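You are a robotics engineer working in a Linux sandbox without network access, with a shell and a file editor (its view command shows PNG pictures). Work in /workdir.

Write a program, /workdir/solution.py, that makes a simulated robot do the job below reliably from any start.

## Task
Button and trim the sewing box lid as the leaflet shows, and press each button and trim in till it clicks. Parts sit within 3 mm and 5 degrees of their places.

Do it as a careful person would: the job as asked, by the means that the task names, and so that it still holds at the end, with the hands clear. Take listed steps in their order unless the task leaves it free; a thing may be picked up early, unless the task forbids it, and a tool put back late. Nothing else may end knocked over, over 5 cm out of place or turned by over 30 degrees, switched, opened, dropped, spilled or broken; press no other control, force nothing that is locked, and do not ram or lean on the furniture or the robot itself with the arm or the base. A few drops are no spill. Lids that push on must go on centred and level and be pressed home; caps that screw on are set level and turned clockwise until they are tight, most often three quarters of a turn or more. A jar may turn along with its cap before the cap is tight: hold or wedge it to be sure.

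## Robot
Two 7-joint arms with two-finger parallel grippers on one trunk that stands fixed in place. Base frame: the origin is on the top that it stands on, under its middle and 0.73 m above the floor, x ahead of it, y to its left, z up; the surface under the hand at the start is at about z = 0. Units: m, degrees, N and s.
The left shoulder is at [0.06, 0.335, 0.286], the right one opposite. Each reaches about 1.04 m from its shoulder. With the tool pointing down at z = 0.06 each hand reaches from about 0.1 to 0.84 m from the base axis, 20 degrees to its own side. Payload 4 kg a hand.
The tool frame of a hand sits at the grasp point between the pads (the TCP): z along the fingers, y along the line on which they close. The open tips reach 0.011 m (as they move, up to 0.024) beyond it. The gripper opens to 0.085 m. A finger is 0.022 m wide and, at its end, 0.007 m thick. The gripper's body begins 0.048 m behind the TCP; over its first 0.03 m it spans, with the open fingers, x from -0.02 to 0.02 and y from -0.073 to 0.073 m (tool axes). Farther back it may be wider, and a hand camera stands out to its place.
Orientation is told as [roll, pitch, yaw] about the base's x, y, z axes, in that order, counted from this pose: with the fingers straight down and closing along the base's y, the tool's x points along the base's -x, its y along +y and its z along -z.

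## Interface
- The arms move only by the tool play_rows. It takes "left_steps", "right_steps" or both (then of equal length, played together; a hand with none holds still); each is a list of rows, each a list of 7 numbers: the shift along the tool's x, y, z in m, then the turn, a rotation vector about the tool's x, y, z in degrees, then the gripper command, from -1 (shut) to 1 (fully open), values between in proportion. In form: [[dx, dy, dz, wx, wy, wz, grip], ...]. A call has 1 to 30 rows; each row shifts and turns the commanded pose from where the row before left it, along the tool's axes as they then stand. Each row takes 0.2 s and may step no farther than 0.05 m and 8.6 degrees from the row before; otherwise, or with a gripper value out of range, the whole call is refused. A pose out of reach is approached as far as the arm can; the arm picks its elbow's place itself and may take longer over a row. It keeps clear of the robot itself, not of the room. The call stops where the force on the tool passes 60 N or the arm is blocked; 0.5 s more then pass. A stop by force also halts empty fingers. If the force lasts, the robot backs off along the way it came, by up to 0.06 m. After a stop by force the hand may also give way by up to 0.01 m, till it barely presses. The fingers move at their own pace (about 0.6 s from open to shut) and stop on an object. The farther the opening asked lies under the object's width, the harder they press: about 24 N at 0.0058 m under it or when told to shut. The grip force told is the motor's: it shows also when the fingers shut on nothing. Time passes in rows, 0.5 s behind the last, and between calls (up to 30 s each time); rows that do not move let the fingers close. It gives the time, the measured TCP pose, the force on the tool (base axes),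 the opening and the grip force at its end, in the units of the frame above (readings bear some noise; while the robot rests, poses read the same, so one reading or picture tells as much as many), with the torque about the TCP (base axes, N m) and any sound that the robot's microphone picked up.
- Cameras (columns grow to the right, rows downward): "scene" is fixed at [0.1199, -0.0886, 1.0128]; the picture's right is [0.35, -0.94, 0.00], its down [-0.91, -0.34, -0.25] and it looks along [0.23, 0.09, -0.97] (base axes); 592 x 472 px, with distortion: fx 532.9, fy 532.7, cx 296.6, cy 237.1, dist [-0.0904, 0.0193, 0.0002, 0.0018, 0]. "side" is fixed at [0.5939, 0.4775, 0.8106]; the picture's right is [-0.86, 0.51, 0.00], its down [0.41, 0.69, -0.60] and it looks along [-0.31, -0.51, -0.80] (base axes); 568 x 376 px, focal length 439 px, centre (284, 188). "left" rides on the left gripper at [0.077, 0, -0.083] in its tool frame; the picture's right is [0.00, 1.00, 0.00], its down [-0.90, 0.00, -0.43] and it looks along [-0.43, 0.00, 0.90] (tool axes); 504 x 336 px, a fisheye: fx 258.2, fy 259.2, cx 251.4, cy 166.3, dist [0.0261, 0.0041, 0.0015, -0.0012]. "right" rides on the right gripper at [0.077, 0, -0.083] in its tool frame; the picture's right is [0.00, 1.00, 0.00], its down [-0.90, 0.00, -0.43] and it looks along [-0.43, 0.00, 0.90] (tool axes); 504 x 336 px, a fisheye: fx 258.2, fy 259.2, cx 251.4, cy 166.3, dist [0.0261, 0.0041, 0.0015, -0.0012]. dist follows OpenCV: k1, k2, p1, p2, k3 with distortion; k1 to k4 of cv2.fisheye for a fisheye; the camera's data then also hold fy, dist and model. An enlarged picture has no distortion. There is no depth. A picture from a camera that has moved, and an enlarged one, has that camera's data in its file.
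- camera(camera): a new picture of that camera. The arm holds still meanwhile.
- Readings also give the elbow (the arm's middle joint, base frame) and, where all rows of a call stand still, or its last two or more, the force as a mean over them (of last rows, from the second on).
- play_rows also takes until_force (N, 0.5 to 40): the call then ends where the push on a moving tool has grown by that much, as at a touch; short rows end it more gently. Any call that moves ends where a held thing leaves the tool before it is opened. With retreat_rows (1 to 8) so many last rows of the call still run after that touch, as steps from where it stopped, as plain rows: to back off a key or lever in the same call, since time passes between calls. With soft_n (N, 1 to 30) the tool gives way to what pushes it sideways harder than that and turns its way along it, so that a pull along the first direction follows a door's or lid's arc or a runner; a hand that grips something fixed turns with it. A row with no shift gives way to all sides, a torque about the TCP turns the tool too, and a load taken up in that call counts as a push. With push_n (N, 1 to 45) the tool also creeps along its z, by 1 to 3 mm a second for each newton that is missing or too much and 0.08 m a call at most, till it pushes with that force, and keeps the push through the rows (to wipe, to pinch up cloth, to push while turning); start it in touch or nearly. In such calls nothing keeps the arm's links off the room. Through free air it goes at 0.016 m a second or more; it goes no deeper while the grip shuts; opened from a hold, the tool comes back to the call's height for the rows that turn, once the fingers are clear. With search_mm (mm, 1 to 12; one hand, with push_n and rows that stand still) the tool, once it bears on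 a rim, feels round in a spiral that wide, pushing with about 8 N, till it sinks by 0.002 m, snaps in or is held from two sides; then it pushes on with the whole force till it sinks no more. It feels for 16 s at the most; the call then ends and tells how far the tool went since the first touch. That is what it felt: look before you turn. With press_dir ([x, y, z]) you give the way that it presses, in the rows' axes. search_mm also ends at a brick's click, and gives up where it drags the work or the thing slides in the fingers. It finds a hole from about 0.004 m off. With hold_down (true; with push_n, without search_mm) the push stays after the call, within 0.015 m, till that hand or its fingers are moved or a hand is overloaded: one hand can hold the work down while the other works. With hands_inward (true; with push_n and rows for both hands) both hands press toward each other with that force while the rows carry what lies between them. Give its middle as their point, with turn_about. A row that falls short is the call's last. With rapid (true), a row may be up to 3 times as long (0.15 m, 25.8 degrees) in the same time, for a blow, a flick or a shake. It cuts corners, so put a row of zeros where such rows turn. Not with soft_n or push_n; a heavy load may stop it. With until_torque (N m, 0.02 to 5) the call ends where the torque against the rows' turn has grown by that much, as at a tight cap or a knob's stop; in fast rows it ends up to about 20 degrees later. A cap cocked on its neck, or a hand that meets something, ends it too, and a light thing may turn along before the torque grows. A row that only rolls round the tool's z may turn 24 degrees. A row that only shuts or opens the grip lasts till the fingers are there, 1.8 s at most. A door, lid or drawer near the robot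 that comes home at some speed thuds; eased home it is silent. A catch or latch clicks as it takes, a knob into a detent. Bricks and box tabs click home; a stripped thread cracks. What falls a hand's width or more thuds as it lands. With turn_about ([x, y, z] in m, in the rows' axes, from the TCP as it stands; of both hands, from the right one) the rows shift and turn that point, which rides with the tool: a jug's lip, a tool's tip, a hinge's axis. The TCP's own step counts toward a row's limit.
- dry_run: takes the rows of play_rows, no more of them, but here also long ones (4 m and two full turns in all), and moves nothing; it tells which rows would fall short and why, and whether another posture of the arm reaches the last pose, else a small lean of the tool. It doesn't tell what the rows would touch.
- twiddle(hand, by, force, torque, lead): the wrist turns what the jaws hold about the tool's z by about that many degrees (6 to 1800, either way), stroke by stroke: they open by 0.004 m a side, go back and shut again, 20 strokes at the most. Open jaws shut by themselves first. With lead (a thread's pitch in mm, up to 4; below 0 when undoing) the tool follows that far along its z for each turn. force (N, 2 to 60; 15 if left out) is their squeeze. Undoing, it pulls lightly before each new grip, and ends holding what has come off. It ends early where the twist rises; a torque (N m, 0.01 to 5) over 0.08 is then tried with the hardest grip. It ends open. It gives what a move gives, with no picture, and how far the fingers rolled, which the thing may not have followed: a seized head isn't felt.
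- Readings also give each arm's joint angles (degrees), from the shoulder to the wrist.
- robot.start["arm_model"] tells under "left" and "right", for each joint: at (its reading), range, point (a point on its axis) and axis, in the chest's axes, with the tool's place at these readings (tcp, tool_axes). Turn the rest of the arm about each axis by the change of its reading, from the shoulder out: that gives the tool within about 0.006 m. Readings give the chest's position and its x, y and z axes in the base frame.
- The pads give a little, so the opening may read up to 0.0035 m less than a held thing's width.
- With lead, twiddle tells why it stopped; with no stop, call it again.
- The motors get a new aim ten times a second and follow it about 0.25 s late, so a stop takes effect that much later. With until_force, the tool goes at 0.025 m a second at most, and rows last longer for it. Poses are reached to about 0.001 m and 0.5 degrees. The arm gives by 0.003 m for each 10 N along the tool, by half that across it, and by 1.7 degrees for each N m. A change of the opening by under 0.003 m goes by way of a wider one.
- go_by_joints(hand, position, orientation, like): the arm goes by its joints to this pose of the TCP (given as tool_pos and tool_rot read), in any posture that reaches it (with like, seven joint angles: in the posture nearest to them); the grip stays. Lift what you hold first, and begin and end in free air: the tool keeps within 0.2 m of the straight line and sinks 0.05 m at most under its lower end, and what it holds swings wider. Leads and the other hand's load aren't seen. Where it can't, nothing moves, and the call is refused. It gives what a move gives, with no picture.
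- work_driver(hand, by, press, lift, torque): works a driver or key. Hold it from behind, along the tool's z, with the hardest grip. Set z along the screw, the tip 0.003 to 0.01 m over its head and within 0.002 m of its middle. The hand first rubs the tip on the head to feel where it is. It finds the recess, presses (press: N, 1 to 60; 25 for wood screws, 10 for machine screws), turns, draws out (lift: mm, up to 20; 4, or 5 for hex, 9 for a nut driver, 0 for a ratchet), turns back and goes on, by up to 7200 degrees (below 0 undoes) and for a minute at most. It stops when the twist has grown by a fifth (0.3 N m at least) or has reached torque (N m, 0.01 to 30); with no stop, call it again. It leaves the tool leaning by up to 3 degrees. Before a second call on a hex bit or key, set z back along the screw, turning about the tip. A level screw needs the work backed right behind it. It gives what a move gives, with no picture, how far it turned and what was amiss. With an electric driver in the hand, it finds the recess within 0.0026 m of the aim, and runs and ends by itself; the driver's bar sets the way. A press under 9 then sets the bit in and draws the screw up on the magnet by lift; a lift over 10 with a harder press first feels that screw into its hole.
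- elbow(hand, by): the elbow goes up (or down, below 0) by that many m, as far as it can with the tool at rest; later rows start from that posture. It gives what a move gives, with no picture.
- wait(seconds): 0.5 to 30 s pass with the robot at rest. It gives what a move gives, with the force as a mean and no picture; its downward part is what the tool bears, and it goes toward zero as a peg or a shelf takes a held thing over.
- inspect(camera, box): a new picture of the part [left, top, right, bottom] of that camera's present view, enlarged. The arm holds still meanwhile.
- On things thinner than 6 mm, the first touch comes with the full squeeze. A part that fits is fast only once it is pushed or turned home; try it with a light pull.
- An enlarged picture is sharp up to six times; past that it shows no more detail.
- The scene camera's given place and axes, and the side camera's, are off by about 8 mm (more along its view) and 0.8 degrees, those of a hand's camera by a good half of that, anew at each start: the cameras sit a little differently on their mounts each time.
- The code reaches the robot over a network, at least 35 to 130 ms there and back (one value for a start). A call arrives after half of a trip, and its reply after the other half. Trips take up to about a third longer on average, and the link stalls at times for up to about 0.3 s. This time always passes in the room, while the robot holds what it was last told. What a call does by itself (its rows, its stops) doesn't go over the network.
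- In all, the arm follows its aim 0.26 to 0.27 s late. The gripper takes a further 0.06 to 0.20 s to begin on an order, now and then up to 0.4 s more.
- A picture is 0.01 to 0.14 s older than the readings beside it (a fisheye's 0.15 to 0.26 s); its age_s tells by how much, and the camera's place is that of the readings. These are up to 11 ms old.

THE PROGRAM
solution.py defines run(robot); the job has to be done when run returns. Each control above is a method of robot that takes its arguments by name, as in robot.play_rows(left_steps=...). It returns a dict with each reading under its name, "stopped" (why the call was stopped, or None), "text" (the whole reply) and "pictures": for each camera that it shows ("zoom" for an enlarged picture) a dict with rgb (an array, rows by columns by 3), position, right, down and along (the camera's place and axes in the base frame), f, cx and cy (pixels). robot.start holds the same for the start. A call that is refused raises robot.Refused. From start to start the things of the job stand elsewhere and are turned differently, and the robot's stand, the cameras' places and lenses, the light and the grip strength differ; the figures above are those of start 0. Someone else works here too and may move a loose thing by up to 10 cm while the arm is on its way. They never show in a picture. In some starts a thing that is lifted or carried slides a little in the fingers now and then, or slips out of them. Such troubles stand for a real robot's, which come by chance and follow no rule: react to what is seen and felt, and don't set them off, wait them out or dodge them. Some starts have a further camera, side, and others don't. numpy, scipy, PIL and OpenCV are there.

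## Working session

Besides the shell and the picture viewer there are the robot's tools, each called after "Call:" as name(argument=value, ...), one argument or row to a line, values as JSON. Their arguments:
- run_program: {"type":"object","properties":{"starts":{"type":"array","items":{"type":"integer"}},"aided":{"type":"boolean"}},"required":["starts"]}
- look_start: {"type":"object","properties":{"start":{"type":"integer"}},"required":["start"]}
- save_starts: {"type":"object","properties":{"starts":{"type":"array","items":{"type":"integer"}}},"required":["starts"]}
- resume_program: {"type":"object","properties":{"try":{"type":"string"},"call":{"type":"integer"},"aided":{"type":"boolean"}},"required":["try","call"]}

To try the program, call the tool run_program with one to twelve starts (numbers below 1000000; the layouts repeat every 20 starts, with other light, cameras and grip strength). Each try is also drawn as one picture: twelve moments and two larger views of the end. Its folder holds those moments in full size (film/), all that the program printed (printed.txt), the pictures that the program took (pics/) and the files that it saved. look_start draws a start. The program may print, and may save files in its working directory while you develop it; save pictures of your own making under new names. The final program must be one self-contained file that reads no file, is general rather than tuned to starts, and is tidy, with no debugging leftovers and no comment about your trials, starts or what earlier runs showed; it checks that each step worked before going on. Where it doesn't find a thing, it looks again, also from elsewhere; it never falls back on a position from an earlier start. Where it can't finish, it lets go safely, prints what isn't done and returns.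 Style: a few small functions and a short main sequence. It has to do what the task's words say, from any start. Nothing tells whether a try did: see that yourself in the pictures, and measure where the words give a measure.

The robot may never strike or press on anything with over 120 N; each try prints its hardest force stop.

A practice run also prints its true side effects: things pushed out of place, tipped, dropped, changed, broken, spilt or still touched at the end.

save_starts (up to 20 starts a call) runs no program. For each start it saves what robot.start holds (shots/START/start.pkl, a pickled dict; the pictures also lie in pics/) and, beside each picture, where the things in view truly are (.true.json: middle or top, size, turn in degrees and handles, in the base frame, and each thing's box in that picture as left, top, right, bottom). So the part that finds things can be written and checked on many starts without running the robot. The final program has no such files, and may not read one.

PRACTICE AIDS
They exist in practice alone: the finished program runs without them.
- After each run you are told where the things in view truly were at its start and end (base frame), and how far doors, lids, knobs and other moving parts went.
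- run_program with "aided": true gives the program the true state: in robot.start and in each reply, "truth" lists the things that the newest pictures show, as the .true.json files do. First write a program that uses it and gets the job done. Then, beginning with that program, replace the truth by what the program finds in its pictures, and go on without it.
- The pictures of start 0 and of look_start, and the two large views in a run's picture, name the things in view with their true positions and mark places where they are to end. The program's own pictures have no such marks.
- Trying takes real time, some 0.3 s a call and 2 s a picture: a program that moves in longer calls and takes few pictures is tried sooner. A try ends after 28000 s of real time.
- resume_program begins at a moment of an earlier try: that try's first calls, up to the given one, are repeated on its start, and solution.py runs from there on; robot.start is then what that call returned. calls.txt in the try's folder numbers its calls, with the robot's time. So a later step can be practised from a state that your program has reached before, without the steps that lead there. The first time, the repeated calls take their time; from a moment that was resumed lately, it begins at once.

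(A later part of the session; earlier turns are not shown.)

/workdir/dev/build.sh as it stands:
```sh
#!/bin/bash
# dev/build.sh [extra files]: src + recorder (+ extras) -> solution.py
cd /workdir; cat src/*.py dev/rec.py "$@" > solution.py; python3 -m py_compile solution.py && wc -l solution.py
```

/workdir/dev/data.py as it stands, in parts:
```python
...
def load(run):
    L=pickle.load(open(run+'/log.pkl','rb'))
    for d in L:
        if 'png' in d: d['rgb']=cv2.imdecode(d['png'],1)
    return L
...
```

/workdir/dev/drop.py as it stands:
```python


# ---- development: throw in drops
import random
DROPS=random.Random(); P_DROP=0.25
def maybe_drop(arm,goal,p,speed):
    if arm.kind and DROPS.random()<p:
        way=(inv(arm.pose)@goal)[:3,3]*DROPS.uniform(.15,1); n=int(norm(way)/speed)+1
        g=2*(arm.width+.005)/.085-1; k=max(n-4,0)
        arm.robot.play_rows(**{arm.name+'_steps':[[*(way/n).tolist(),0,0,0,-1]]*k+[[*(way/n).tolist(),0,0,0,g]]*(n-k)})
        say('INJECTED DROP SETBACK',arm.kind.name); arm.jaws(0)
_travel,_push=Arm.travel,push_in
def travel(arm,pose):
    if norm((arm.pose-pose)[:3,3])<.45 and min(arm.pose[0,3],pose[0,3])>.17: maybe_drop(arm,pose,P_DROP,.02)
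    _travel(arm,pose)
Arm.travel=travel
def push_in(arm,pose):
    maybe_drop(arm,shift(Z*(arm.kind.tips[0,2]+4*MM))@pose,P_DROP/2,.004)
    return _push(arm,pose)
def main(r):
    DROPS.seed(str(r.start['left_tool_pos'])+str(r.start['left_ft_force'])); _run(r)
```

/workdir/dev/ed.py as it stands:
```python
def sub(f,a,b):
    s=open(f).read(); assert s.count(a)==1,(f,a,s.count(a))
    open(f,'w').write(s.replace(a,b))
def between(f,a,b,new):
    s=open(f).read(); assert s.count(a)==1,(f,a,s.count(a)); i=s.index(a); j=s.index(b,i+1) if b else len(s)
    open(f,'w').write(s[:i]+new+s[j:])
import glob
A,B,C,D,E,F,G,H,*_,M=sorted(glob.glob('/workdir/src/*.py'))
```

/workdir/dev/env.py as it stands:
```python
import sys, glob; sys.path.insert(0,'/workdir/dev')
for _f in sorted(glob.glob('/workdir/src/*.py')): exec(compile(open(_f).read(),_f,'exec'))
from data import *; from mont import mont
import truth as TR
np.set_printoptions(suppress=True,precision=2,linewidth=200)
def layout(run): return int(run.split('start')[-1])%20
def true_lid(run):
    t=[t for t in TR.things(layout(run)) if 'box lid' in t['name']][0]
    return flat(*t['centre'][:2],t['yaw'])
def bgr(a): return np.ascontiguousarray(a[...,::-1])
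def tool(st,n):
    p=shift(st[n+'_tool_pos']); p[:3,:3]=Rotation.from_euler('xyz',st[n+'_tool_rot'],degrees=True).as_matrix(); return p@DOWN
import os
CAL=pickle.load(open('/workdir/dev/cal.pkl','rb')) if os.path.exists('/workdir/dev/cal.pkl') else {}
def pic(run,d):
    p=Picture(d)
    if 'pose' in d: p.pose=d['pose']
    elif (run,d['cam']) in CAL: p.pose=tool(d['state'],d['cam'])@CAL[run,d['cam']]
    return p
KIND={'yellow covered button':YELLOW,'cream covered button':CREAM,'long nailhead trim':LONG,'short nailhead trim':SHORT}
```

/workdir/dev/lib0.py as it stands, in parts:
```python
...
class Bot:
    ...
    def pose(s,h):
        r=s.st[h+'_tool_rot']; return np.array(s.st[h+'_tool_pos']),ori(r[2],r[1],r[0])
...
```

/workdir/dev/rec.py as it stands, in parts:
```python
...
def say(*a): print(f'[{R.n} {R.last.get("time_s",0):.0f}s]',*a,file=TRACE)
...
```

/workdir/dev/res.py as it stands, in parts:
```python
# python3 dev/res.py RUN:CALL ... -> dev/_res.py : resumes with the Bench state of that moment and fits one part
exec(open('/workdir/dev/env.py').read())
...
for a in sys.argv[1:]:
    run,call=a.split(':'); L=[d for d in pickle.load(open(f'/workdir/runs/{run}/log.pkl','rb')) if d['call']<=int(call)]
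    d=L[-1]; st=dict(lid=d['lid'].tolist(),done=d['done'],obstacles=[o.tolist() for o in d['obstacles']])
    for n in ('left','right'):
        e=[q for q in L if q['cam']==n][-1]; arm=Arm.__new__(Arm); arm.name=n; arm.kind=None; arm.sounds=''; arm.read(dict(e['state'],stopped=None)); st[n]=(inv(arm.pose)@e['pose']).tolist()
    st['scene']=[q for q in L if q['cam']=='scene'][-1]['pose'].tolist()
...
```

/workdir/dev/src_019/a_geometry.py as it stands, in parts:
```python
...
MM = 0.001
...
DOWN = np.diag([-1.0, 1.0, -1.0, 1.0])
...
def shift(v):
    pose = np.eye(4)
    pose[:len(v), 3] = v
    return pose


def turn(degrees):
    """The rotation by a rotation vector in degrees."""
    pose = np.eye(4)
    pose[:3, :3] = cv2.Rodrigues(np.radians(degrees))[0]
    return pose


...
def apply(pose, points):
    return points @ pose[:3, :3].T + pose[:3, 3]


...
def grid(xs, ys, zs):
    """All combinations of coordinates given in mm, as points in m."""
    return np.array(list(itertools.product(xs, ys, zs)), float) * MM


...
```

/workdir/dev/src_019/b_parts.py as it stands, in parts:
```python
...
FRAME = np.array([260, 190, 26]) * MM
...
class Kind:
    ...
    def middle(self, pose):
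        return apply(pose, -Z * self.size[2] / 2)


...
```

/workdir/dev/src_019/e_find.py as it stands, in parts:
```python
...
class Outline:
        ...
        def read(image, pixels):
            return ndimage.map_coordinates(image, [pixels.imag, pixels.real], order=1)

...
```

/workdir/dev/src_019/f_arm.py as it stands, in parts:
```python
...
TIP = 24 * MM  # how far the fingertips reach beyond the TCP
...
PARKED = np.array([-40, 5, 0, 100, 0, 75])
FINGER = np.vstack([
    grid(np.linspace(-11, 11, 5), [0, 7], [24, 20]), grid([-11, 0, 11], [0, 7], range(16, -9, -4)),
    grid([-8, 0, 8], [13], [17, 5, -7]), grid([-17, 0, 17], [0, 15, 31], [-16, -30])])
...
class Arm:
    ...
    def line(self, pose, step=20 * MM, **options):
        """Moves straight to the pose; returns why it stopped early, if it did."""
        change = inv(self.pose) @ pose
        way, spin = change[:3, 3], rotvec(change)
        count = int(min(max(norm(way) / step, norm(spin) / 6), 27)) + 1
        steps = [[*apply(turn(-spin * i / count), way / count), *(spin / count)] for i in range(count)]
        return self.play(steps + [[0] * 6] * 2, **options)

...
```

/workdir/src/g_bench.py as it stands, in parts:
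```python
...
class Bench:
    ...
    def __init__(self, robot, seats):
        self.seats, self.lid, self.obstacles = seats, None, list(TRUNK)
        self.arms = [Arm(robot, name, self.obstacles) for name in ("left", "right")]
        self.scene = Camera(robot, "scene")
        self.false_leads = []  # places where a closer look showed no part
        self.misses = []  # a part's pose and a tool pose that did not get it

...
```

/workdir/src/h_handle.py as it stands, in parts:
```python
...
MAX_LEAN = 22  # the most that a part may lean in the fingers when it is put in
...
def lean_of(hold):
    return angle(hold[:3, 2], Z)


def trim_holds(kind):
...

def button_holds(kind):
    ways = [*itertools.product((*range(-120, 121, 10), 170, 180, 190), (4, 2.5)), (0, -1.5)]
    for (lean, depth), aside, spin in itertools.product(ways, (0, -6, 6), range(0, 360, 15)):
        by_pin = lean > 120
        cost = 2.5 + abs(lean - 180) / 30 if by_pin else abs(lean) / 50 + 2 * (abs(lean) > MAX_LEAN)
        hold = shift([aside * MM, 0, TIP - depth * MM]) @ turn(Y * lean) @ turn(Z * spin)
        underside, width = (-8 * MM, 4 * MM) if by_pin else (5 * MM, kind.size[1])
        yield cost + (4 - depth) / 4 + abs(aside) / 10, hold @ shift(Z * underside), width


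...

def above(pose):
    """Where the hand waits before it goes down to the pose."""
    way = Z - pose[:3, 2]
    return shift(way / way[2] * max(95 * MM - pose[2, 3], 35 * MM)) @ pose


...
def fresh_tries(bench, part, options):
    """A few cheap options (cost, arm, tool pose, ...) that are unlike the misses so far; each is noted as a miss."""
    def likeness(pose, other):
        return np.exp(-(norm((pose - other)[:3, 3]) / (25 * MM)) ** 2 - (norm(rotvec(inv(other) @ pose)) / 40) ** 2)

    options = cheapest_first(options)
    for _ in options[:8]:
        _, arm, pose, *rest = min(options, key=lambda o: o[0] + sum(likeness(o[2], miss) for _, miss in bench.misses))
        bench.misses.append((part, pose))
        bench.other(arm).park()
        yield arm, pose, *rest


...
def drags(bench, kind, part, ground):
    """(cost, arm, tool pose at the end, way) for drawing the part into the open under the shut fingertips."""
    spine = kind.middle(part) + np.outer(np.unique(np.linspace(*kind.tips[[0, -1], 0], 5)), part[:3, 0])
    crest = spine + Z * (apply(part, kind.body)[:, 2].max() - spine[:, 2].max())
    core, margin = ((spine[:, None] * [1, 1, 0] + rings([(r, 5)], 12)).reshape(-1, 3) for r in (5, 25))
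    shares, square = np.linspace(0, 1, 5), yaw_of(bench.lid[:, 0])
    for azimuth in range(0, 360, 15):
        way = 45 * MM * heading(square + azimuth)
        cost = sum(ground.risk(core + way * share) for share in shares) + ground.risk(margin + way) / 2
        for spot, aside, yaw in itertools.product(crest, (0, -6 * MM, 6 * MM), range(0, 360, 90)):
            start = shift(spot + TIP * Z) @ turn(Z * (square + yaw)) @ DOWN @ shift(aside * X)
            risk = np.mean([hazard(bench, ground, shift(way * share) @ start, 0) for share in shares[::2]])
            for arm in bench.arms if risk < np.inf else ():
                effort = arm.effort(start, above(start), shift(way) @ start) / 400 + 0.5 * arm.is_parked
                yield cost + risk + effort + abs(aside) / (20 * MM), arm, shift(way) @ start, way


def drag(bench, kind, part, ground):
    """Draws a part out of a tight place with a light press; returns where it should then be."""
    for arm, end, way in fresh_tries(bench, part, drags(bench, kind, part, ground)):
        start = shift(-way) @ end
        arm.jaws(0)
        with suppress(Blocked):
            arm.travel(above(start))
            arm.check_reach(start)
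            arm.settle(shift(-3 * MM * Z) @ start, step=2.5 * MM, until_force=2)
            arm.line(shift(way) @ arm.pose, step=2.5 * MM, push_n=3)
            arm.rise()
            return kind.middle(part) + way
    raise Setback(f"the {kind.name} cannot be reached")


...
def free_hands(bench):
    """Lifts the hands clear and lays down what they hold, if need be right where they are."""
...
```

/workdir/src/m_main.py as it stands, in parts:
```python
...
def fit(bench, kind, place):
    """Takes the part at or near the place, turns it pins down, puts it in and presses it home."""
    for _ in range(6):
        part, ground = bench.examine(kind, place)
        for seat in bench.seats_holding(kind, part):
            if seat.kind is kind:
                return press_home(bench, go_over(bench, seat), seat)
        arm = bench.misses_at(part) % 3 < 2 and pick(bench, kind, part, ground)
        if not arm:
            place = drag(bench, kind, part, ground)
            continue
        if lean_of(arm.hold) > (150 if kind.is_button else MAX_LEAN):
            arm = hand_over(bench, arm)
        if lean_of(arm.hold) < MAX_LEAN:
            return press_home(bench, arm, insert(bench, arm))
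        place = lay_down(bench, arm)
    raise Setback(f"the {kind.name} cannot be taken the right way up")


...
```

```bash
cd /workdir && cat > /tmp/e.py <<'E'
exec(open('dev/ed.py').read())
between(H,'def button_holds(','def above(','''def head_holds(kind):
    ways = [*itertools.product(range(-120, 121, 10), (4, 2.5)), (0, -1.5)]
    for (lean, depth), aside, spin in itertools.product(ways, (0, -6, 6), range(0, 360, 15)):
        hold = shift([aside * MM, 0, TIP - depth * MM]) @ turn(Y * lean) @ turn(Z * spin) @ shift(5 * MM * Z)
        yield abs(lean) / 50 + 2 * (abs(lean) > MAX_LEAN) + (4 - depth) / 4 + abs(aside) / 10, hold, kind.size[1]


def pin_holds(kind):
    ways = itertools.product(range(90, 271, 10), (10, 8, 6, 4))
    for (lean, depth), aside, spin in itertools.product(ways, (0, -6, 6), range(0, 360, 15)):
        hold = shift([aside * MM, 0, TIP - depth * MM]) @ turn(Y * lean) @ turn(Z * spin) @ shift(-kind.tips[0])
        if 2 * MM < apply(inv(hold), FINGERTIP)[:, 2].min() < 9 * MM:
            yield 2.5 + abs(lean - 180) / 45 + (10 - depth) / 5 + abs(aside) / 10, hold, 4 * MM


def holds(kind):
    """Ways to hold a part: (cost, its pose in the tool frame, its width between the fingers)."""
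    return [*head_holds(kind), *pin_holds(kind)] if kind.is_button else trim_holds(kind)


''')
sub(F,'''FINGER = np.vstack([
    grid(np.linspace(-11, 11, 5), [0, 7], [24, 20]), grid(''','''FINGERTIP = grid(np.linspace(-11, 11, 5), [0, 7], [24, 20])
FINGER = np.vstack([
    FINGERTIP, grid(''')
sub(M,"if lean_of(arm.hold) > (150 if kind.is_button else MAX_LEAN):","if lean_of(arm.hold) > (125 if kind.is_button else MAX_LEAN):")
sub(H,'''    """(cost, arm, tool pose at the end, way) for drawing the part into the open under the shut fingertips."""''','''    """(cost, arm, the part's new pose, tool pose) for drawing it into the open under the shut fingertips."""''')
sub(H,"yield cost + risk + effort + abs(aside) / (20 * MM), arm, shift(way) @ start, way","yield (cost + risk + effort + abs(aside) / (20 * MM)) / 2, arm, shift(way) @ part, start")
sub(H,'''    for arm, end, way in fresh_tries(bench, part, drags(bench, kind, part, ground)):
        start = shift(-way) @ end
''','''    for arm, goal, start in fresh_tries(bench, part, drags(bench, kind, part, ground)):
''')
sub(H,"arm.line(shift(way) @ arm.pose, step=2.5 * MM, push_n=3)","arm.line(goal @ inv(part) @ arm.pose, step=2 * MM, push_n=3)")
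sub(H,"return kind.middle(part) + way","return kind.middle(goal)")
sub(H,"(cost, arm, tool pose, ...) that","(cost, arm, pose, ...) that")
sub(G,"# a part's pose and a tool pose that did not get it","# pairs of a part's pose and a pose that was aimed at in vain")
sub('dev/res.py',"e=[q for q in L if q['cam']==n][-1]","e=[q for q in ALL if q['cam']==n][-1]")
sub('dev/res.py',"L=[d for d in pickle.load(open(f'/workdir/runs/{run}/log.pkl','rb')) if","ALL=pickle.load(open(f'/workdir/runs/{run}/log.pkl','rb')); L=[d for d in ALL if")
E
python3 /tmp/e.py; python3 dev/t_grasp.py 019_start81_286 019_start81_543 019_start88_90 019_start88_281 019_start96_215 019_start96_90| cut -c1-170
```

```text
019_start81_286 80
 8.27 risk 1.09 left gap 5 tcp [266.97 -24.5   25.78] lean 2 inhand 90 [20. -0. 14.]
 8.35 risk 1.20 left gap 5 tcp [264.4  -23.82  26.6 ] lean 8 inhand 100 [-19.79   0.    18.43]
019_start81_543 83
 8.01 risk 0.77 left gap 5 tcp [264.59 -18.74  29.4 ] lean 17 inhand 100 [19.79  0.   22.43]
 8.16 risk 1.08 left gap 5 tcp [263.93 -23.56  26.08] lean 9 inhand 100 [-19.79   0.    18.43]
019_start88_90 109
 5.54 risk 0.44 right gap 9 tcp [477.11 -24.13  24.68] lean 0 inhand 90 [-14.   0.  14.]
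 5.61 risk 0.25 right gap 5 tcp [477.11 -24.13  24.68] lean 0 inhand 90 [-14.   0.  14.]
019_start88_281 86
 5.90 risk 0.44 right gap 9 tcp [477.02 -23.59  25.86] lean 1 inhand 90 [-14.   0.  16.]
 5.97 risk 0.25 right gap 5 tcp [477.02 -23.59  25.86] lean 1 inhand 90 [-14.   0.  16.]
019_start96_215 104
 5.89 risk 0.81 left gap 9 tcp [391.93  70.44  51.61] lean 2 inhand 140 [ 9.    0.   30.72]
 6.09 risk 0.72 left gap 9 tcp [392.51  73.85  51.19] lean 12 inhand 130 [10.72  0.   29.  ]
019_start96_90 2634
 3.48 risk 0.57 right gap 9 tcp [242.6   53.6   41.24] lean 0 inhand 180 [ 0.  0. 28.]
 3.52 risk 0.01 right gap 9 tcp [236.6   53.6   41.24] lean 0 inhand 180 [-6.  0. 28.]
```

```bash
cd /workdir && cat > /tmp/e.py <<'E'
exec(open('dev/ed.py').read())
between(H,'def pin_holds(','def holds(','''def pin_holds(kind):
    for lean, depth, aside, spin in itertools.product(range(-90, 91, 10), (10, 8, 6, 4), (0, -6, 6), range(0, 360, 15)):
        hold = shift([aside * MM, 0, TIP - depth * MM]) @ turn(Y * lean) @ turn(Z * spin) @ DOWN @ shift(-kind.tips[0])
        if 2 * MM < apply(inv(hold), FINGERTIP)[:, 2].min() < 9 * MM:
            yield 2.5 + abs(lean) / 45 + abs(10 - abs(lean) / 20 - depth) / 5 + abs(aside) / 10, hold, 4 * MM


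''')
sub('dev/drop.py',"P_DROP=0.25","P_DROP=0.35")
sub('dev/drop.py',"way=(inv(arm.pose)@goal)[:3,3]*DROPS.uniform(.15,1);","""u=DROPS.uniform(.15,1); U=np.linspace(.05,1,60); Q=apply(inv(BENCH.lid),arm.kind.middle(arm.pose@arm.hold)+np.outer(U,(goal-arm.pose)[:3,3]))
        D=abs((abs(Q[:,:2])-FRAME[:2]/2).max(1)-DROPS.uniform(0,.02))
        if D.min()<.005 and DROPS.random()<.6: u=U[D.argmin()]
        way=(inv(arm.pose)@goal)[:3,3]*u;""")
open('dev/drop.py','a').write('''_step=do_step
def do_step(b,step):
    try: _step(b,step)
    except Setback as e: say('STEP FAILED SETBACK',e); free_hands(b)
''')
E
python3 /tmp/e.py; python3 dev/t_grasp.py 019_start81_543 019_start88_90 019_start96_215 019_start96_90| cut -c1-170; tail -qn1 runs/019_*/trace.txt; dev/build.sh;  OMP_NUM_THREADS=1 timeout 400 python3 dev/mock.py 100 107 | tail -3; dev/build.sh dev/drop.py
```

```text
019_start81_543 99
 7.21 risk 0.77 left gap 5 tcp [264.59 -18.74  29.4 ] lean 17 inhand 100 [19.79  0.   22.43]
 7.50 risk 1.51 left gap 5 tcp [274.98 -16.21  28.52] lean 30 inhand 90 [14.  0. 20.]
019_start88_90 141
 5.57 risk 0.38 right gap 9 tcp [477.13 -24.12  28.68] lean 0 inhand 90 [-14.   0.  18.]
 5.68 risk 0.21 right gap 5 tcp [477.13 -24.12  28.68] lean 0 inhand 90 [-14.   0.  18.]
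019_start96_215 104
 5.49 risk 0.81 left gap 9 tcp [391.93  70.44  51.61] lean 2 inhand 140 [ 9.    0.   30.72]
 5.59 risk 0.72 left gap 9 tcp [392.51  73.85  51.19] lean 12 inhand 130 [10.72  0.   29.  ]
019_start96_90 2634
 3.48 risk 0.57 right gap 9 tcp [242.6   53.6   41.24] lean 0 inhand 180 [ 0.  0. 28.]
 3.52 risk 0.01 right gap 9 tcp [236.6   53.6   41.24] lean 0 inhand 180 [-6.  0. 28.]
[947 1602s] END cpu 138.823688348
[1140 1962s] END cpu 206.621802135
[551 1042s] END cpu 102.033980104
[1005 1548s] END cpu 115.166356694
[1056 1843s] END cpu 270.619553214
[618 1126s] END cpu 127.517495839
[700 1271s] END cpu 126.208074094
[649 1223s] END cpu 121.347255797
1426 solution.py
100 12 seated 374 calls 31 s | All buttons and trims are pressed home. 
107 12 seated 416 calls 33 s | All buttons and trims are pressed home. 
1454 solution.py
```

Call:
run_program(
  starts=[20,21,22,24,26,27,31,35,37,56],
  aided=true,
)

```text
start 20: the program ran to its end; ended at 3315 s after 1950 calls; force stops 0; side effects: lid button6 on the floor; picture: runs/022_start20/film.png
truly, at the start (base frame, m): tufted sewing box lid middle [0.335, -0.07, 0.019], turned 87.0 degrees; cream covered button middle [0.176, 0.203, 0.014], turned -100.0 degrees; yellow covered button middle [0.18, -0.1, 0.014], turned -174.0 degrees; cream covered button middle [0.439, 0.271, 0.014], turned -32.0 degrees; cream covered button middle [0.202, 0.174, 0.014], turned 15.0 degrees; yellow covered button middle [0.593, 0.163, 0.014], turned -102.0 degrees; cream covered button middle [0.499, 0.159, 0.014], turned -20.0 degrees; yellow covered button middle [0.483, 0.046, 0.014], turned 143.0 degrees; yellow covered button middle [0.383, 0.161, 0.02], turned -90.0 degrees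; long nailhead trim middle [0.483, -0.121, 0.01], turned -89.0 degrees; long nailhead trim middle [0.378, -0.334, 0.017], turned 4.0 degrees; short nailhead trim middle [0.375, -0.294, 0.017], turned -86.0 degrees; short nailhead trim middle [0.451, -0.382, 0.014], turned 95.0 degrees; button block middle [0.356, 0.135, 0.01], turned -90.0 degrees; trim rest middle [0.376, -0.314, 0.008], turned -86.0 degrees; tufted lid leaflet middle [0.625, -0.09, 0.133], turned -90.0 degrees
truly, at the end (base frame, m): tufted sewing box lid middle [0.335, -0.069, 0.019], turned 87.0 degrees; cream covered button middle [0.297, 0.003, 0.028], turned -97.0 degrees; yellow covered button middle [0.293, -0.067, 0.028], turned 177.0 degrees; cream covered button middle [0.38, -0.002, 0.028], turned -48.0 degrees; cream covered button middle [0.373, -0.141, 0.028], turned 73.0 degrees; yellow covered button middle [0.333, -0.104, 0.028], turned -149.0 degrees; cream covered button middle [0.29, -0.137, 0.028], turned -33.0 degrees; yellow covered button middle [-0.207, -0.454, -0.722], turned 56.0 degrees; yellow covered button middle [0.337, -0.034, 0.028], turned -93.0 degrees; long nailhead trim middle [0.252, -0.065, 0.027], turned 87.0 degrees; long nailhead trim middle [0.418, -0.074, 0.027], turned 87.0 degrees; short nailhead trim middle [0.341, 0.048, 0.027], turned -93.0 degrees; short nailhead trim middle [0.329, -0.187, 0.027], turned 87.0 degrees; blue remnant middle [0.31, -0.51, 0.013], its own corners [[0.208, -0.428, 0.005], [0.234, -0.59, 0.001], [0.364, -0.6, 0.001], [0.371, -0.431, 0.001]], 38% lying open; side stretcher middle [0.331, 0.565, 0.012], turned -90.0 degrees; short footstool rail middle [0.406, 0.58, 0.01], turned -90.0 degrees
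Looking again: the yellow button slipped out of the fingers.
Looking again: the yellow button slipped out of the fingers.
Looking again: the yellow button slipped out of the fingers.
Looking again: what lies there is no loose yellow button.
Looking again: the yellow button slipped out of the fingers.
Looking again: what lies there is no loose yellow button.
Looking again: what lies there is no loose yellow button.
Looking again: what lies there is no loose yellow button.
Looking again: what lies there is no loose yellow button.
Looking again: what lies there is no loose yellow button.
Looking again: what lies there is no loose yellow button.
Looking again: what lies there is no loose yellow button.
Looking again: what lies there is no loose yellow button.
Looking again: what lies there is no loose yellow button.
Looking again: what lies there is no loose yellow button.
Looking again: what lies there is no loose yellow button.
Looking again: what lies there is no loose yellow button.
Looking again: what lies there is no loose yellow button.
Looking again: what lies there is no loose yellow button.
Looking again: what lies there is no loose yellow button.
Looking again: what lies there is no loose yellow button.
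Looking again: what lies there is no loose yellow button.
Looking again: what lies there is no loose yellow button.
Looking again: what lies there is no loose yellow button.
Looking again: what lies there is no loose yellow button.
Looking again: the cream button slipped out of the fingers.
Looking again: the cream button slipped out of the fingers.
Looking again: what lies there is no loose cream button.
Looking again: the cream button slipped out of the fingers.
Looking again: the long trim slipped out of the fingers.
Looking again: the long trim is not where it was.
Looking again: the long trim slipped out of the fingers.
Looking again: the long trim slipped out of the fingers.
Looking again: the long trim slipped out of the fingers.
Looking again: the long trim slipped out of the fingers.
Looking again: the long trim slipped out of the fingers.
Looking again: the long trim slipped out of the fingers.
Looking again: the long trim slipped out of the fingers.
Looking again: the long trim slipped out of the fingers.
Looking again: the long trim slipped out of the fingers.
Looking again: the long trim slipped out of the fingers.
Looking again: the short trim slipped out of the fingers.
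Not done: yellow button.

start 21: the program ran to its end; ended at 3401 s after 2034 calls; force stops 0; side effects: none; picture: runs/022_start21/film.png
truly, at the start (base frame, m): tufted sewing box lid middle [0.356, -0.175, 0.019], turned -90.0 degrees; cream covered button middle [0.124, -0.096, 0.014], turned -58.0 degrees; yellow covered button middle [0.204, -0.174, 0.014], turned -21.0 degrees; cream covered button middle [0.223, 0.017, 0.014], turned 87.0 degrees; cream covered button middle [0.503, -0.202, 0.014], turned 11.0 degrees; yellow covered button middle [0.516, 0.052, 0.014], turned -71.0 degrees; cream covered button middle [0.142, -0.188, 0.014], turned -105.0 degrees; yellow covered button middle [0.5, 0.002, 0.014], turned -14.0 degrees; yellow covered button middle [0.436, 0.127, 0.014], turned 163.0 degrees; long nailhead trim middle [0.347, -0.345, 0.017], turned 4.0 degrees; long nailhead trim middle [0.352, -0.425, 0.017], turned 4.0 degrees; short nailhead trim middle [0.35, -0.385, 0.017], turned -86.0 degrees; short nailhead trim middle [0.406, -0.51, 0.01], turned 81.0 degrees; red remnant middle [0.506, -0.609, 0.013], its own corners [[0.442, -0.546, 0.001], [0.416, -0.666, 0.003], [0.566, -0.694, 0.001], [0.599, -0.536, 0.008]], 39% lying open; tufted lid leaflet middle [0.63, -0.195, 0.133], turned -90.0 degrees; blue remnant middle [0.31, -0.61, 0.013], its own corners [[0.208, -0.528, 0.005], [0.234, -0.691, 0.001], [0.364, -0.701, 0.001], [0.371, -0.531, 0.001]], 38% lying open
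truly, at the end (base frame, m): tufted sewing box lid middle [0.386, -0.173, 0.019], turned -89.0 degrees; cream covered button middle [0.345, -0.244, 0.028], turned -58.0 degrees; yellow covered button middle [0.386, -0.208, 0.028], turned -75.0 degrees; cream covered button middle [0.429, -0.243, 0.028], turned -133.0 degrees; cream covered button middle [0.427, -0.103, 0.028], turned -163.0 degrees; yellow covered button middle [-0.039, 0.033, 0.011], turned -168.0 degrees; cream covered button middle [0.343, -0.104, 0.028], turned -104.0 degrees; yellow covered button middle [0.385, -0.139, 0.028], turned 136.0 degrees; yellow covered button middle [0.344, -0.174, 0.028], turned 166.0 degrees; long nailhead trim middle [0.469, -0.172, 0.027], turned 91.0 degrees; long nailhead trim middle [0.303, -0.175, 0.027], turned -89.0 degrees; short nailhead trim middle [0.384, -0.056, 0.027], turned -89.0 degrees; short nailhead trim middle [0.388, -0.291, 0.027], turned 91.0 degrees; brass toe cup middle [0.331, 0.579, 0.009], turned -90.0 degrees; blue remnant middle [0.31, -0.61, 0.013], its own corners [[0.208, -0.528, 0.005], [0.234, -0.691, 0.001], [0.364, -0.701, 0.001], [0.371, -0.531, 0.001]], 38% lying open; brass toe cup middle [0.331, 0.636, 0.009], turned -90.0 degrees
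Looking again: the yellow button slipped out of the fingers.
Looking again: the yellow button slipped out of the fingers.
Looking again: the yellow button slipped out of the fingers.
Looking again: the yellow button slipped out of the fingers.
Looking again: the yellow button slipped out of the fingers.
Looking again: the yellow button slipped out of the fingers.
Looking again: the yellow button slipped out of the fingers.
Looking again: what lies there is no loose yellow button.
Looking again: what lies there is no loose yellow button.
Looking again: what lies there is no loose yellow button.
Looking again: what lies there is no loose yellow button.
Looking again: what lies there is no loose yellow button.
Looking again: what lies there is no loose yellow button.
Looking again: what lies there is no loose yellow button.
Looking again: what lies there is no loose yellow button.
Looking again: what lies there is no loose yellow button.
Looking again: what lies there is no loose yellow button.
Looking again: what lies there is no loose yellow button.
Looking again: what lies there is no loose yellow button.
Looking again: what lies there is no loose yellow button.
Looking again: what lies there is no loose yellow button.
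Looking again: what lies there is no loose yellow button.
Looking again: what lies there is no loose yellow button.
Looking again: what lies there is no loose yellow button.
Looking again: what lies there is no loose yellow button.
Looking again: the cream button slipped out of the fingers.
Looking again: the cream button slipped out of the fingers.
Looking again: the cream button slipped out of the fingers.
Looking again: the cream button slipped out of the fingers.
Looking again: the cream button slipped out of the fingers.
Looking again: the cream button slipped out of the fingers.
Looking again: the cream button slipped out of the fingers.
Looking again: the cream button slipped out of the fingers.
Looking again: the cream button slipped out of the fingers.
Looking again: what lies there is no loose cream button.
Looking again: the cream button slipped out of the fingers.
Looking again: there is no cream button at that place.
Looking again: the cream button slipped out of the fingers.
Looking again: the long trim slipped out of the fingers.
Looking again: the long trim is not where it was.
Not done: yellow button.

start 22: the program ran to its end; ended at 2775 s after 1558 calls; force stops 0; side effects: none; picture: runs/022_start22/film.png
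truly, at the start (base frame, m): tufted sewing box lid middle [0.38, -0.157, 0.019], turned -88.0 degrees; cream covered button middle [0.136, -0.031, 0.014], turned 38.0 degrees; yellow covered button middle [0.435, 0.119, 0.014], turned 144.0 degrees; cream covered button middle [0.181, 0.041, 0.014], turned 151.0 degrees; cream covered button middle [0.16, -0.135, 0.014], turned 93.0 degrees; yellow covered button middle [0.374, 0.134, 0.014], turned -63.0 degrees; cream covered button middle [0.251, -0.185, 0.014], turned -69.0 degrees; yellow covered button middle [0.534, 0.046, 0.014], turned 154.0 degrees; yellow covered button middle [0.196, -0.203, 0.014], turned 134.0 degrees; long nailhead trim middle [0.326, -0.332, 0.017], turned 9.0 degrees; long nailhead trim middle [0.338, -0.411, 0.017], turned 9.0 degrees; short nailhead trim middle [0.332, -0.371, 0.017], turned -81.0 degrees; short nailhead trim middle [0.415, -0.449, 0.014], turned -87.0 degrees; tufted lid leaflet middle [0.633, -0.196, 0.133], turned -90.0 degrees; red remnant middle [0.506, -0.609, 0.013], its own corners [[0.442, -0.546, 0.001], [0.416, -0.666, 0.003], [0.566, -0.694, 0.001], [0.598, -0.536, 0.009]], 39% lying open; blue remnant middle [0.31, -0.61, 0.013], its own corners [[0.208, -0.528, 0.005], [0.234, -0.691, 0.001], [0.364, -0.701, 0.001], [0.371, -0.531, 0.001]], 38% lying open
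truly, at the end (base frame, m): tufted sewing box lid middle [0.38, -0.158, 0.019], turned -88.0 degrees; cream covered button middle [0.425, -0.226, 0.028], turned 129.0 degrees; yellow covered button middle [0.382, -0.193, 0.028], turned -39.0 degrees; cream covered button middle [0.41, -0.085, 0.039], turned -161.0 degrees; cream covered button middle [0.341, -0.229, 0.028], turned 96.0 degrees; yellow covered button middle [0.422, -0.156, 0.028], turned -65.0 degrees; cream covered button middle [0.336, -0.089, 0.028], turned -58.0 degrees; yellow covered button middle [0.379, -0.123, 0.028], turned 136.0 degrees; yellow covered button middle [0.338, -0.159, 0.028], turned 137.0 degrees; long nailhead trim middle [0.297, -0.161, 0.027], turned 92.0 degrees; long nailhead trim middle [0.463, -0.154, 0.027], turned -88.0 degrees; short nailhead trim middle [0.376, -0.04, 0.027], turned -88.0 degrees; short nailhead trim middle [0.385, -0.276, 0.027], turned -88.0 degrees; brass toe cup middle [0.331, 0.579, 0.009], turned -90.0 degrees; blue remnant middle [0.31, -0.61, 0.013], its own corners [[0.208, -0.528, 0.005], [0.234, -0.691, 0.001], [0.364, -0.701, 0.001], [0.371, -0.531, 0.001]], 38% lying open; brass toe cup middle [0.331, 0.636, 0.009], turned -90.0 degrees
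Looking again: the fingers did not get the yellow button.
Looking again: the yellow button slipped out of the fingers.
Looking again: the fingers met something on their way to the yellow button.
Looking again: the yellow button slipped out of the fingers.
Looking again: the yellow button slipped out of the fingers.
Looking again: the cream button slipped out of the fingers.
Looking again: the cream button slipped out of the fingers.
Looking again: the cream button slipped out of the fingers.
Looking again: what lies there is no loose cream button.
Looking again: the cream button slipped out of the fingers.
Looking again: the cream button slipped out of the fingers.
Looking again: what lies there is no loose cream button.
Looking again: what lies there is no loose cream button.
Looking again: what lies there is no loose cream button.
Looking again: what lies there is no loose cream button.
Looking again: what lies there is no loose cream button.
Looking again: what lies there is no loose cream button.
Looking again: there is no cream button at that place.
Looking again: there is no cream button at that place.
Looking again: what lies there is no loose cream button.
Looking again: there is no cream button at that place.
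Looking again: what lies there is no loose cream button.
Looking again: there is no cream button at that place.
Looking again: what lies there is no loose cream button.
Looking again: there is no cream button at that place.
Looking again: what lies there is no loose cream button.
Looking again: what lies there is no loose cream button.
Looking again: what lies there is no loose cream button.
Looking again: what lies there is no loose cream button.
Looking again: what lies there is no loose cream button.
Looking again: the long trim slipped out of the fingers.
Looking again: the long trim is not where it was.
Looking again: the short trim slipped out of the fingers.
Looking again: the short trim slipped out of the fingers.
Looking again: the fingers did not get the short trim.
Looking again: the fingers did not get the short trim.
Looking again: the short trim slipped out of the fingers.
Not done: cream button.

start 24: the program ran to its end; ended at 2252 s after 1204 calls; force stops 0; side effects: none; picture: runs/022_start24/film.png
truly, at the start (base frame, m): tufted sewing box lid middle [0.353, -0.13, 0.019], turned -92.0 degrees; cream covered button middle [0.098, 0.001, 0.014], turned 163.0 degrees; yellow covered button middle [0.518, 0.153, 0.014], turned -106.0 degrees; cream covered button middle [0.162, 0.135, 0.014], turned -42.0 degrees; cream covered button middle [0.118, -0.079, 0.014], turned -108.0 degrees; yellow covered button middle [0.361, 0.163, 0.014], turned 174.0 degrees; cream covered button middle [0.491, -0.038, 0.014], turned 17.0 degrees; yellow covered button middle [0.445, 0.173, 0.014], turned -117.0 degrees; yellow covered button middle [0.221, 0.022, 0.014], turned -27.0 degrees; long nailhead trim middle [0.388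, -0.299, 0.017], turned -2.0 degrees; long nailhead trim middle [0.386, -0.379, 0.017], turned -2.0 degrees; short nailhead trim middle [0.387, -0.339, 0.017], turned -92.0 degrees; short nailhead trim middle [0.385, -0.419, 0.017], turned -92.0 degrees; button block middle [0.356, 0.085, 0.01], turned -90.0 degrees; tufted lid leaflet middle [0.625, -0.14, 0.133], turned -90.0 degrees; trim rest middle [0.387, -0.359, 0.008], turned -92.0 degrees
truly, at the end (base frame, m): tufted sewing box lid middle [0.353, -0.13, 0.019], turned -92.0 degrees; cream covered button middle [0.393, -0.202, 0.028], turned 75.0 degrees; yellow covered button middle [0.312, -0.129, 0.028], turned 44.0 degrees; cream covered button middle [0.398, -0.062, 0.028], turned -47.0 degrees; cream covered button middle [0.309, -0.199, 0.028], turned -77.0 degrees; yellow covered button middle [0.355, -0.095, 0.028], turned -51.0 degrees; cream covered button middle [0.314, -0.059, 0.028], turned 13.0 degrees; yellow covered button middle [0.352, -0.165, 0.028], turned -128.0 degrees; yellow covered button middle [0.395, -0.132, 0.028], turned 34.0 degrees; long nailhead trim middle [0.436, -0.133, 0.027], turned 88.0 degrees; long nailhead trim middle [0.271, -0.127, 0.027], turned -92.0 degrees; short nailhead trim middle [0.349, -0.248, 0.027], turned -92.0 degrees; short nailhead trim middle [0.358, -0.012, 0.027], turned -92.0 degrees; blue remnant middle [0.31, -0.56, 0.013], its own corners [[0.208, -0.478, 0.005], [0.234, -0.64, 0.001], [0.364, -0.65, 0.001], [0.371, -0.481, 0.001]], 38% lying open; side stretcher middle [0.331, 0.515, 0.012], turned -90.0 degrees; brass toe cup middle [0.331, 0.629, 0.009], turned -90.0 degrees
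Looking again: the fingers did not get the yellow button.
Looking again: the fingers met something on their way to the yellow button.
Looking again: the yellow button slipped out of the fingers.
Looking again: the yellow button slipped out of the fingers.
Looking again: the yellow button slipped out of the fingers.
Looking again: it found no way there; nothing moved.
Looking again: there is no yellow button at that place.
Looking again: the yellow button slipped out of the fingers.
Looking again: the yellow button slipped out of the fingers.
Looking again: the yellow button slipped out of the fingers.
Looking again: the yellow button slipped out of the fingers.
Looking again: the yellow button slipped out of the fingers.
Looking again: there is no yellow button at that place.
Looking again: the yellow button slipped out of the fingers.
Looking again: there is no yellow button at that place.
Looking again: the cream button slipped out of the fingers.
Looking again: the long trim slipped out of the fingers.
Looking again: the short trim slipped out of the fingers.
All buttons and trims are pressed home.

start 26: the program ran to its end; ended at 2932 s after 1588 calls; force stops 0; side effects: none; picture: runs/022_start26/film.png
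truly, at the start (base frame, m): tufted sewing box lid middle [0.362, -0.181, 0.019], turned -88.0 degrees; cream covered button middle [0.365, 0.177, 0.014], turned 11.0 degrees; yellow covered button middle [0.199, 0.058, 0.014], turned 27.0 degrees; cream covered button middle [0.431, -0.022, 0.014], turned 24.0 degrees; cream covered button middle [0.173, -0.129, 0.014], turned 0.0 degrees; yellow covered button middle [0.546, 0.07, 0.014], turned 90.0 degrees; cream covered button middle [0.193, -0.186, 0.014], turned -118.0 degrees; yellow covered button middle [0.169, -0.083, 0.014], turned -1.0 degrees; yellow covered button middle [0.501, 0.097, 0.014], turned -82.0 degrees; long nailhead trim middle [0.355, -0.348, 0.017], turned 3.0 degrees; long nailhead trim middle [0.359, -0.428, 0.017], turned 3.0 degrees; short nailhead trim middle [0.357, -0.388, 0.017], turned -87.0 degrees; short nailhead trim middle [0.36, -0.468, 0.017], turned -87.0 degrees; button block middle [0.356, 0.035, 0.01], turned -90.0 degrees; blue remnant middle [0.31, -0.61, 0.013], its own corners [[0.208, -0.528, 0.005], [0.234, -0.691, 0.001], [0.364, -0.701, 0.001], [0.371, -0.531, 0.001]], 38% lying open; red remnant middle [0.506, -0.609, 0.013], its own corners [[0.442, -0.546, 0.001], [0.416, -0.666, 0.003], [0.566, -0.694, 0.001], [0.598, -0.536, 0.009]], 39% lying open
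truly, at the end (base frame, m): tufted sewing box lid middle [0.362, -0.181, 0.019], turned -88.0 degrees; cream covered button middle [0.406, -0.249, 0.028], turned 17.0 degrees; yellow covered button middle [0.363, -0.216, 0.028], turned 77.0 degrees; cream covered button middle [0.318, -0.112, 0.028], turned 11.0 degrees; cream covered button middle [0.322, -0.252, 0.028], turned 2.0 degrees; yellow covered button middle [0.404, -0.179, 0.028], turned 91.0 degrees; cream covered button middle [0.402, -0.109, 0.028], turned -89.0 degrees; yellow covered button middle [0.32, -0.182, 0.028], turned -1.0 degrees; yellow covered button middle [0.361, -0.146, 0.028], turned -76.0 degrees; long nailhead trim middle [0.445, -0.178, 0.027], turned 92.0 degrees; long nailhead trim middle [0.279, -0.183, 0.027], turned -88.0 degrees; short nailhead trim middle [0.365, -0.299, 0.027], turned 92.0 degrees; short nailhead trim middle [0.358, -0.063, 0.027], turned -88.0 degrees; brass toe cup middle [0.331, 0.579, 0.009], turned -90.0 degrees; blue remnant middle [0.31, -0.61, 0.013], its own corners [[0.208, -0.528, 0.005], [0.234, -0.691, 0.001], [0.364, -0.701, 0.001], [0.371, -0.531, 0.001]], 38% lying open; brass toe cup middle [0.331, 0.636, 0.009], turned -90.0 degrees
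Looking again: the yellow button slipped out of the fingers.
Looking again: the fingers met something on their way to the yellow button.
Looking again: the fingers met something on their way to the yellow button.
Looking again: the yellow button slipped out of the fingers.
Looking again: the cream button slipped out of the fingers.
Looking again: the cream button slipped out of the fingers.
Looking again: the cream button slipped out of the fingers.
Looking again: the cream button slipped out of the fingers.
Looking again: the cream button slipped out of the fingers.
Looking again: the cream button slipped out of the fingers.
Looking again: the fingers met something on their way to the cream button.
Looking again: the cream button slipped out of the fingers.
Looking again: the cream button slipped out of the fingers.
Looking again: the long trim slipped out of the fingers.
Looking again: the long trim is not where it was.
Looking again: the long trim slipped out of the fingers.
Looking again: the long trim is not where it was.
Looking again: it found no way there; nothing moved.
Looking again: the long trim slipped out of the fingers.
Looking again: the long trim slipped out of the fingers.
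Looking again: the long trim is not where it was.
Looking again: the fingers met something on their way to the long trim.
Looking again: the long trim is not where it was.
Looking again: the fingers met something on their way to the long trim.
Looking again: there is no short trim at that place.
Looking again: the short trim slipped out of the fingers.
Looking again: the short trim slipped out of the fingers.
Looking again: the short trim slipped out of the fingers.
Looking again: the short trim slipped out of the fingers.
All buttons and trims are pressed home.

start 27: the program ran to its end; ended at 1813 s after 1015 calls; force stops 0; side effects: none; picture: runs/022_start27/film.png
truly, at the start (base frame, m): tufted sewing box lid middle [0.356, -0.075, 0.019], turned -90.0 degrees; cream covered button middle [0.21, 0.087, 0.014], turned 72.0 degrees; yellow covered button middle [0.373, 0.192, 0.014], turned -51.0 degrees; cream covered button middle [0.162, -0.017, 0.014], turned -112.0 degrees; cream covered button middle [0.484, 0.085, 0.014], turned -176.0 degrees; yellow covered button middle [0.492, -0.161, 0.014], turned -106.0 degrees; cream covered button middle [0.076, 0.049, 0.014], turned 27.0 degrees; yellow covered button middle [0.506, 0.216, 0.014], turned -89.0 degrees; yellow covered button middle [0.273, 0.2, 0.014], turned -32.0 degrees; long nailhead trim middle [0.382, -0.249, 0.017], turned 2.0 degrees; long nailhead trim middle [0.384, -0.329, 0.017], turned 2.0 degrees; short nailhead trim middle [0.383, -0.289, 0.017], turned -88.0 degrees; short nailhead trim middle [0.385, -0.369, 0.017], turned -88.0 degrees; tufted lid leaflet middle [0.625, -0.09, 0.133], turned -90.0 degrees; red remnant middle [0.506, -0.509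, 0.013], its own corners [[0.442, -0.446, 0.001], [0.417, -0.566, 0.003], [0.566, -0.594, 0.001], [0.598, -0.435, 0.009]], 39% lying open; blue remnant middle [0.31, -0.51, 0.013], its own corners [[0.208, -0.428, 0.005], [0.234, -0.59, 0.001], [0.364, -0.6, 0.001], [0.371, -0.431, 0.001]], 38% lying open
truly, at the end (base frame, m): tufted sewing box lid middle [0.356, -0.075, 0.019], turned -90.0 degrees; cream covered button middle [0.398, -0.145, 0.028], turned 109.0 degrees; yellow covered button middle [0.356, -0.11, 0.028], turned 46.0 degrees; cream covered button middle [0.314, -0.145, 0.028], turned -105.0 degrees; cream covered button middle [0.398, -0.005, 0.028], turned -180.0 degrees; yellow covered button middle [0.314, -0.075, 0.028], turned 36.0 degrees; cream covered button middle [0.314, -0.005, 0.028], turned 31.0 degrees; yellow covered button middle [0.398, -0.075, 0.028], turned -29.0 degrees; yellow covered button middle [0.356, -0.04, 0.028], turned -28.0 degrees; long nailhead trim middle [0.273, -0.075, 0.027], turned 90.0 degrees; long nailhead trim middle [0.439, -0.075, 0.027], turned -90.0 degrees; short nailhead trim middle [0.356, 0.043, 0.027], turned -90.0 degrees; short nailhead trim middle [0.356, -0.193, 0.027], turned -90.0 degrees; blue remnant middle [0.31, -0.51, 0.013], its own corners [[0.208, -0.428, 0.005], [0.234, -0.59, 0.001], [0.364, -0.6, 0.001], [0.371, -0.431, 0.001]], 38% lying open; side stretcher middle [0.331, 0.565, 0.012], turned -90.0 degrees; short footstool rail middle [0.406, 0.58, 0.01], turned -90.0 degrees
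Looking again: the yellow button slipped out of the fingers.
Looking again: the yellow button is not where it was.
Looking again: the yellow button slipped out of the fingers.
Looking again: the fingers met something on their way to the yellow button.
Looking again: the yellow button slipped out of the fingers.
Looking again: the yellow button slipped out of the fingers.
Looking again: the cream button is not where it was.
Looking again: the cream button slipped out of the fingers.
Looking again: the long trim slipped out of the fingers.
Looking again: the short trim slipped out of the fingers.
All buttons and trims are pressed home.

start 31: the program ran to its end; ended at 2355 s after 1260 calls; force stops 0; side effects: none; picture: runs/022_start31/film.png
truly, at the start (base frame, m): tufted sewing box lid middle [0.356, -0.175, 0.019], turned -90.0 degrees; cream covered button middle [0.131, -0.006, 0.014], turned -60.0 degrees; yellow covered button middle [0.49, -0.001, 0.014], turned 113.0 degrees; cream covered button middle [0.215, -0.039, 0.014], turned 33.0 degrees; cream covered button middle [0.393, 0.174, 0.014], turned -40.0 degrees; yellow covered button middle [0.181, -0.084, 0.014], turned 106.0 degrees; cream covered button middle [0.492, -0.099, 0.014], turned 111.0 degrees; yellow covered button middle [0.578, 0.118, 0.014], turned -135.0 degrees; yellow covered button middle [0.214, -0.201, 0.014], turned 30.0 degrees; long nailhead trim middle [0.351, -0.339, 0.017], turned 4.0 degrees; long nailhead trim middle [0.356, -0.419, 0.017], turned 4.0 degrees; short nailhead trim middle [0.353, -0.379, 0.017], turned -86.0 degrees; short nailhead trim middle [0.358, -0.459, 0.017], turned -86.0 degrees; tufted lid leaflet middle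 [0.621, -0.166, 0.133], turned -91.0 degrees; button block middle [0.356, 0.035, 0.01], turned -90.0 degrees; trim rest middle [0.355, -0.399, 0.008], turned -86.0 degrees
truly, at the end (base frame, m): tufted sewing box lid middle [0.356, -0.175, 0.019], turned -90.0 degrees; cream covered button middle [0.314, -0.245, 0.028], turned 45.0 degrees; yellow covered button middle [0.356, -0.14, 0.028], turned 108.0 degrees; cream covered button middle [0.398, -0.105, 0.028], turned 95.0 degrees; cream covered button middle [0.398, -0.245, 0.028], turned 75.0 degrees; yellow covered button middle [0.356, -0.21, 0.028], turned -119.0 degrees; cream covered button middle [0.314, -0.105, 0.028], turned 104.0 degrees; yellow covered button middle [0.398, -0.175, 0.028], turned -46.0 degrees; yellow covered button middle [0.314, -0.175, 0.028], turned 30.0 degrees; long nailhead trim middle [0.273, -0.175, 0.027], turned 90.0 degrees; long nailhead trim middle [0.439, -0.175, 0.027], turned 90.0 degrees; short nailhead trim middle [0.357, -0.293, 0.027], turned -90.0 degrees; short nailhead trim middle [0.356, -0.057, 0.027], turned -90.0 degrees; brass toe cup middle [0.331, 0.579, 0.009], turned -90.0 degrees; blue remnant middle [0.31, -0.61, 0.013], its own corners [[0.208, -0.528, 0.005], [0.234, -0.69, 0.001], [0.364, -0.7, 0.001], [0.371, -0.531, 0.001]], 38% lying open; brass toe cup middle [0.331, 0.636, 0.009], turned -90.0 degrees
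Looking again: the yellow button slipped out of the fingers.
Looking again: the yellow button slipped out of the fingers.
Looking again: the yellow button slipped out of the fingers.
Looking again: the yellow button slipped out of the fingers.
Looking again: the cream button slipped out of the fingers.
Looking again: the cream button slipped out of the fingers.
Looking again: the cream button slipped out of the fingers.
Looking again: the cream button slipped out of the fingers.
Looking again: the cream button slipped out of the fingers.
Looking again: the cream button slipped out of the fingers.
Looking again: the long trim slipped out of the fingers.
Looking again: the long trim is not where it was.
Looking again: the long trim slipped out of the fingers.
Looking again: the short trim slipped out of the fingers.
Looking again: the short trim slipped out of the fingers.
All buttons and trims are pressed home.

start 35: the program ran to its end; ended at 2263 s after 1145 calls; force stops 0; side effects: none; picture: runs/022_start35/film.png
truly, at the start (base frame, m): tufted sewing box lid middle [0.356, -0.075, 0.019], turned -90.0 degrees; cream covered button middle [0.433, 0.25, 0.014], turned 43.0 degrees; yellow covered button middle [0.488, -0.053, 0.014], turned 56.0 degrees; cream covered button middle [0.496, -0.103, 0.014], turned -75.0 degrees; cream covered button middle [0.127, -0.028, 0.014], turned -3.0 degrees; yellow covered button middle [0.62, 0.118, 0.014], turned -162.0 degrees; cream covered button middle [0.507, 0.181, 0.014], turned 46.0 degrees; yellow covered button middle [0.128, 0.108, 0.014], turned 157.0 degrees; yellow covered button middle [0.485, 0.01, 0.014], turned -24.0 degrees; long nailhead trim middle [0.374, -0.252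, 0.017], turned 0.0 degrees; long nailhead trim middle [0.374, -0.332, 0.017], turned 0.0 degrees; short nailhead trim middle [0.374, -0.292, 0.017], turned -90.0 degrees; short nailhead trim middle [0.374, -0.372, 0.017], turned -90.0 degrees; trim rest middle [0.374, -0.312, 0.008], turned -90.0 degrees; red remnant middle [0.506, -0.509, 0.013], its own corners [[0.442, -0.446, 0.001], [0.417, -0.566, 0.003], [0.566, -0.594, 0.001], [0.598, -0.435, 0.009]], 39% lying open; tufted lid leaflet middle [0.631, -0.138, 0.133], turned -90.0 degrees
truly, at the end (base frame, m): tufted sewing box lid middle [0.356, -0.075, 0.019], turned -90.0 degrees; cream covered button middle [0.314, -0.005, 0.028], turned 47.0 degrees; yellow covered button middle [0.398, -0.075, 0.028], turned 54.0 degrees; cream covered button middle [0.398, -0.005, 0.028], turned -75.0 degrees; cream covered button middle [0.398, -0.145, 0.028], turned -95.0 degrees; yellow covered button middle [0.314, -0.075, 0.028], turned 104.0 degrees; cream covered button middle [0.314, -0.145, 0.028], turned 45.0 degrees; yellow covered button middle [0.356, -0.04, 0.028], turned 151.0 degrees; yellow covered button middle [0.356, -0.11, 0.028], turned -30.0 degrees; long nailhead trim middle [0.273, -0.075, 0.027], turned 90.0 degrees; long nailhead trim middle [0.439, -0.075, 0.027], turned 90.0 degrees; short nailhead trim middle [0.356, 0.043, 0.027], turned -90.0 degrees; short nailhead trim middle [0.356, -0.193, 0.027], turned -90.0 degrees; blue remnant middle [0.31, -0.51, 0.013], its own corners [[0.208, -0.428, 0.005], [0.234, -0.59, 0.001], [0.364, -0.6, 0.001], [0.371, -0.431, 0.001]], 38% lying open; side stretcher middle [0.331, 0.565, 0.012], turned -90.0 degrees; short footstool rail middle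 [0.406, 0.58, 0.01], turned -90.0 degrees
Looking again: the long trim slipped out of the fingers.
Looking again: the long trim slipped out of the fingers.
Looking again: the long trim slipped out of the fingers.
Looking again: it found no way there; nothing moved.
Looking again: the long trim slipped out of the fingers.
Looking again: the long trim slipped out of the fingers.
Looking again: the long trim slipped out of the fingers.
Looking again: the long trim slipped out of the fingers.
Looking again: the long trim slipped out of the fingers.
Looking again: the long trim slipped out of the fingers.
Looking again: it found no way there; nothing moved.
Looking again: the short trim slipped out of the fingers.
Looking again: the fingers met something on their way to the short trim.
Looking again: the fingers met something on their way to the short trim.
Looking again: the short trim slipped out of the fingers.
All buttons and trims are pressed home.

start 37: the program ran to its end; ended at 3730 s after 2083 calls; force stops 0; side effects: none; picture: runs/022_start37/film.png
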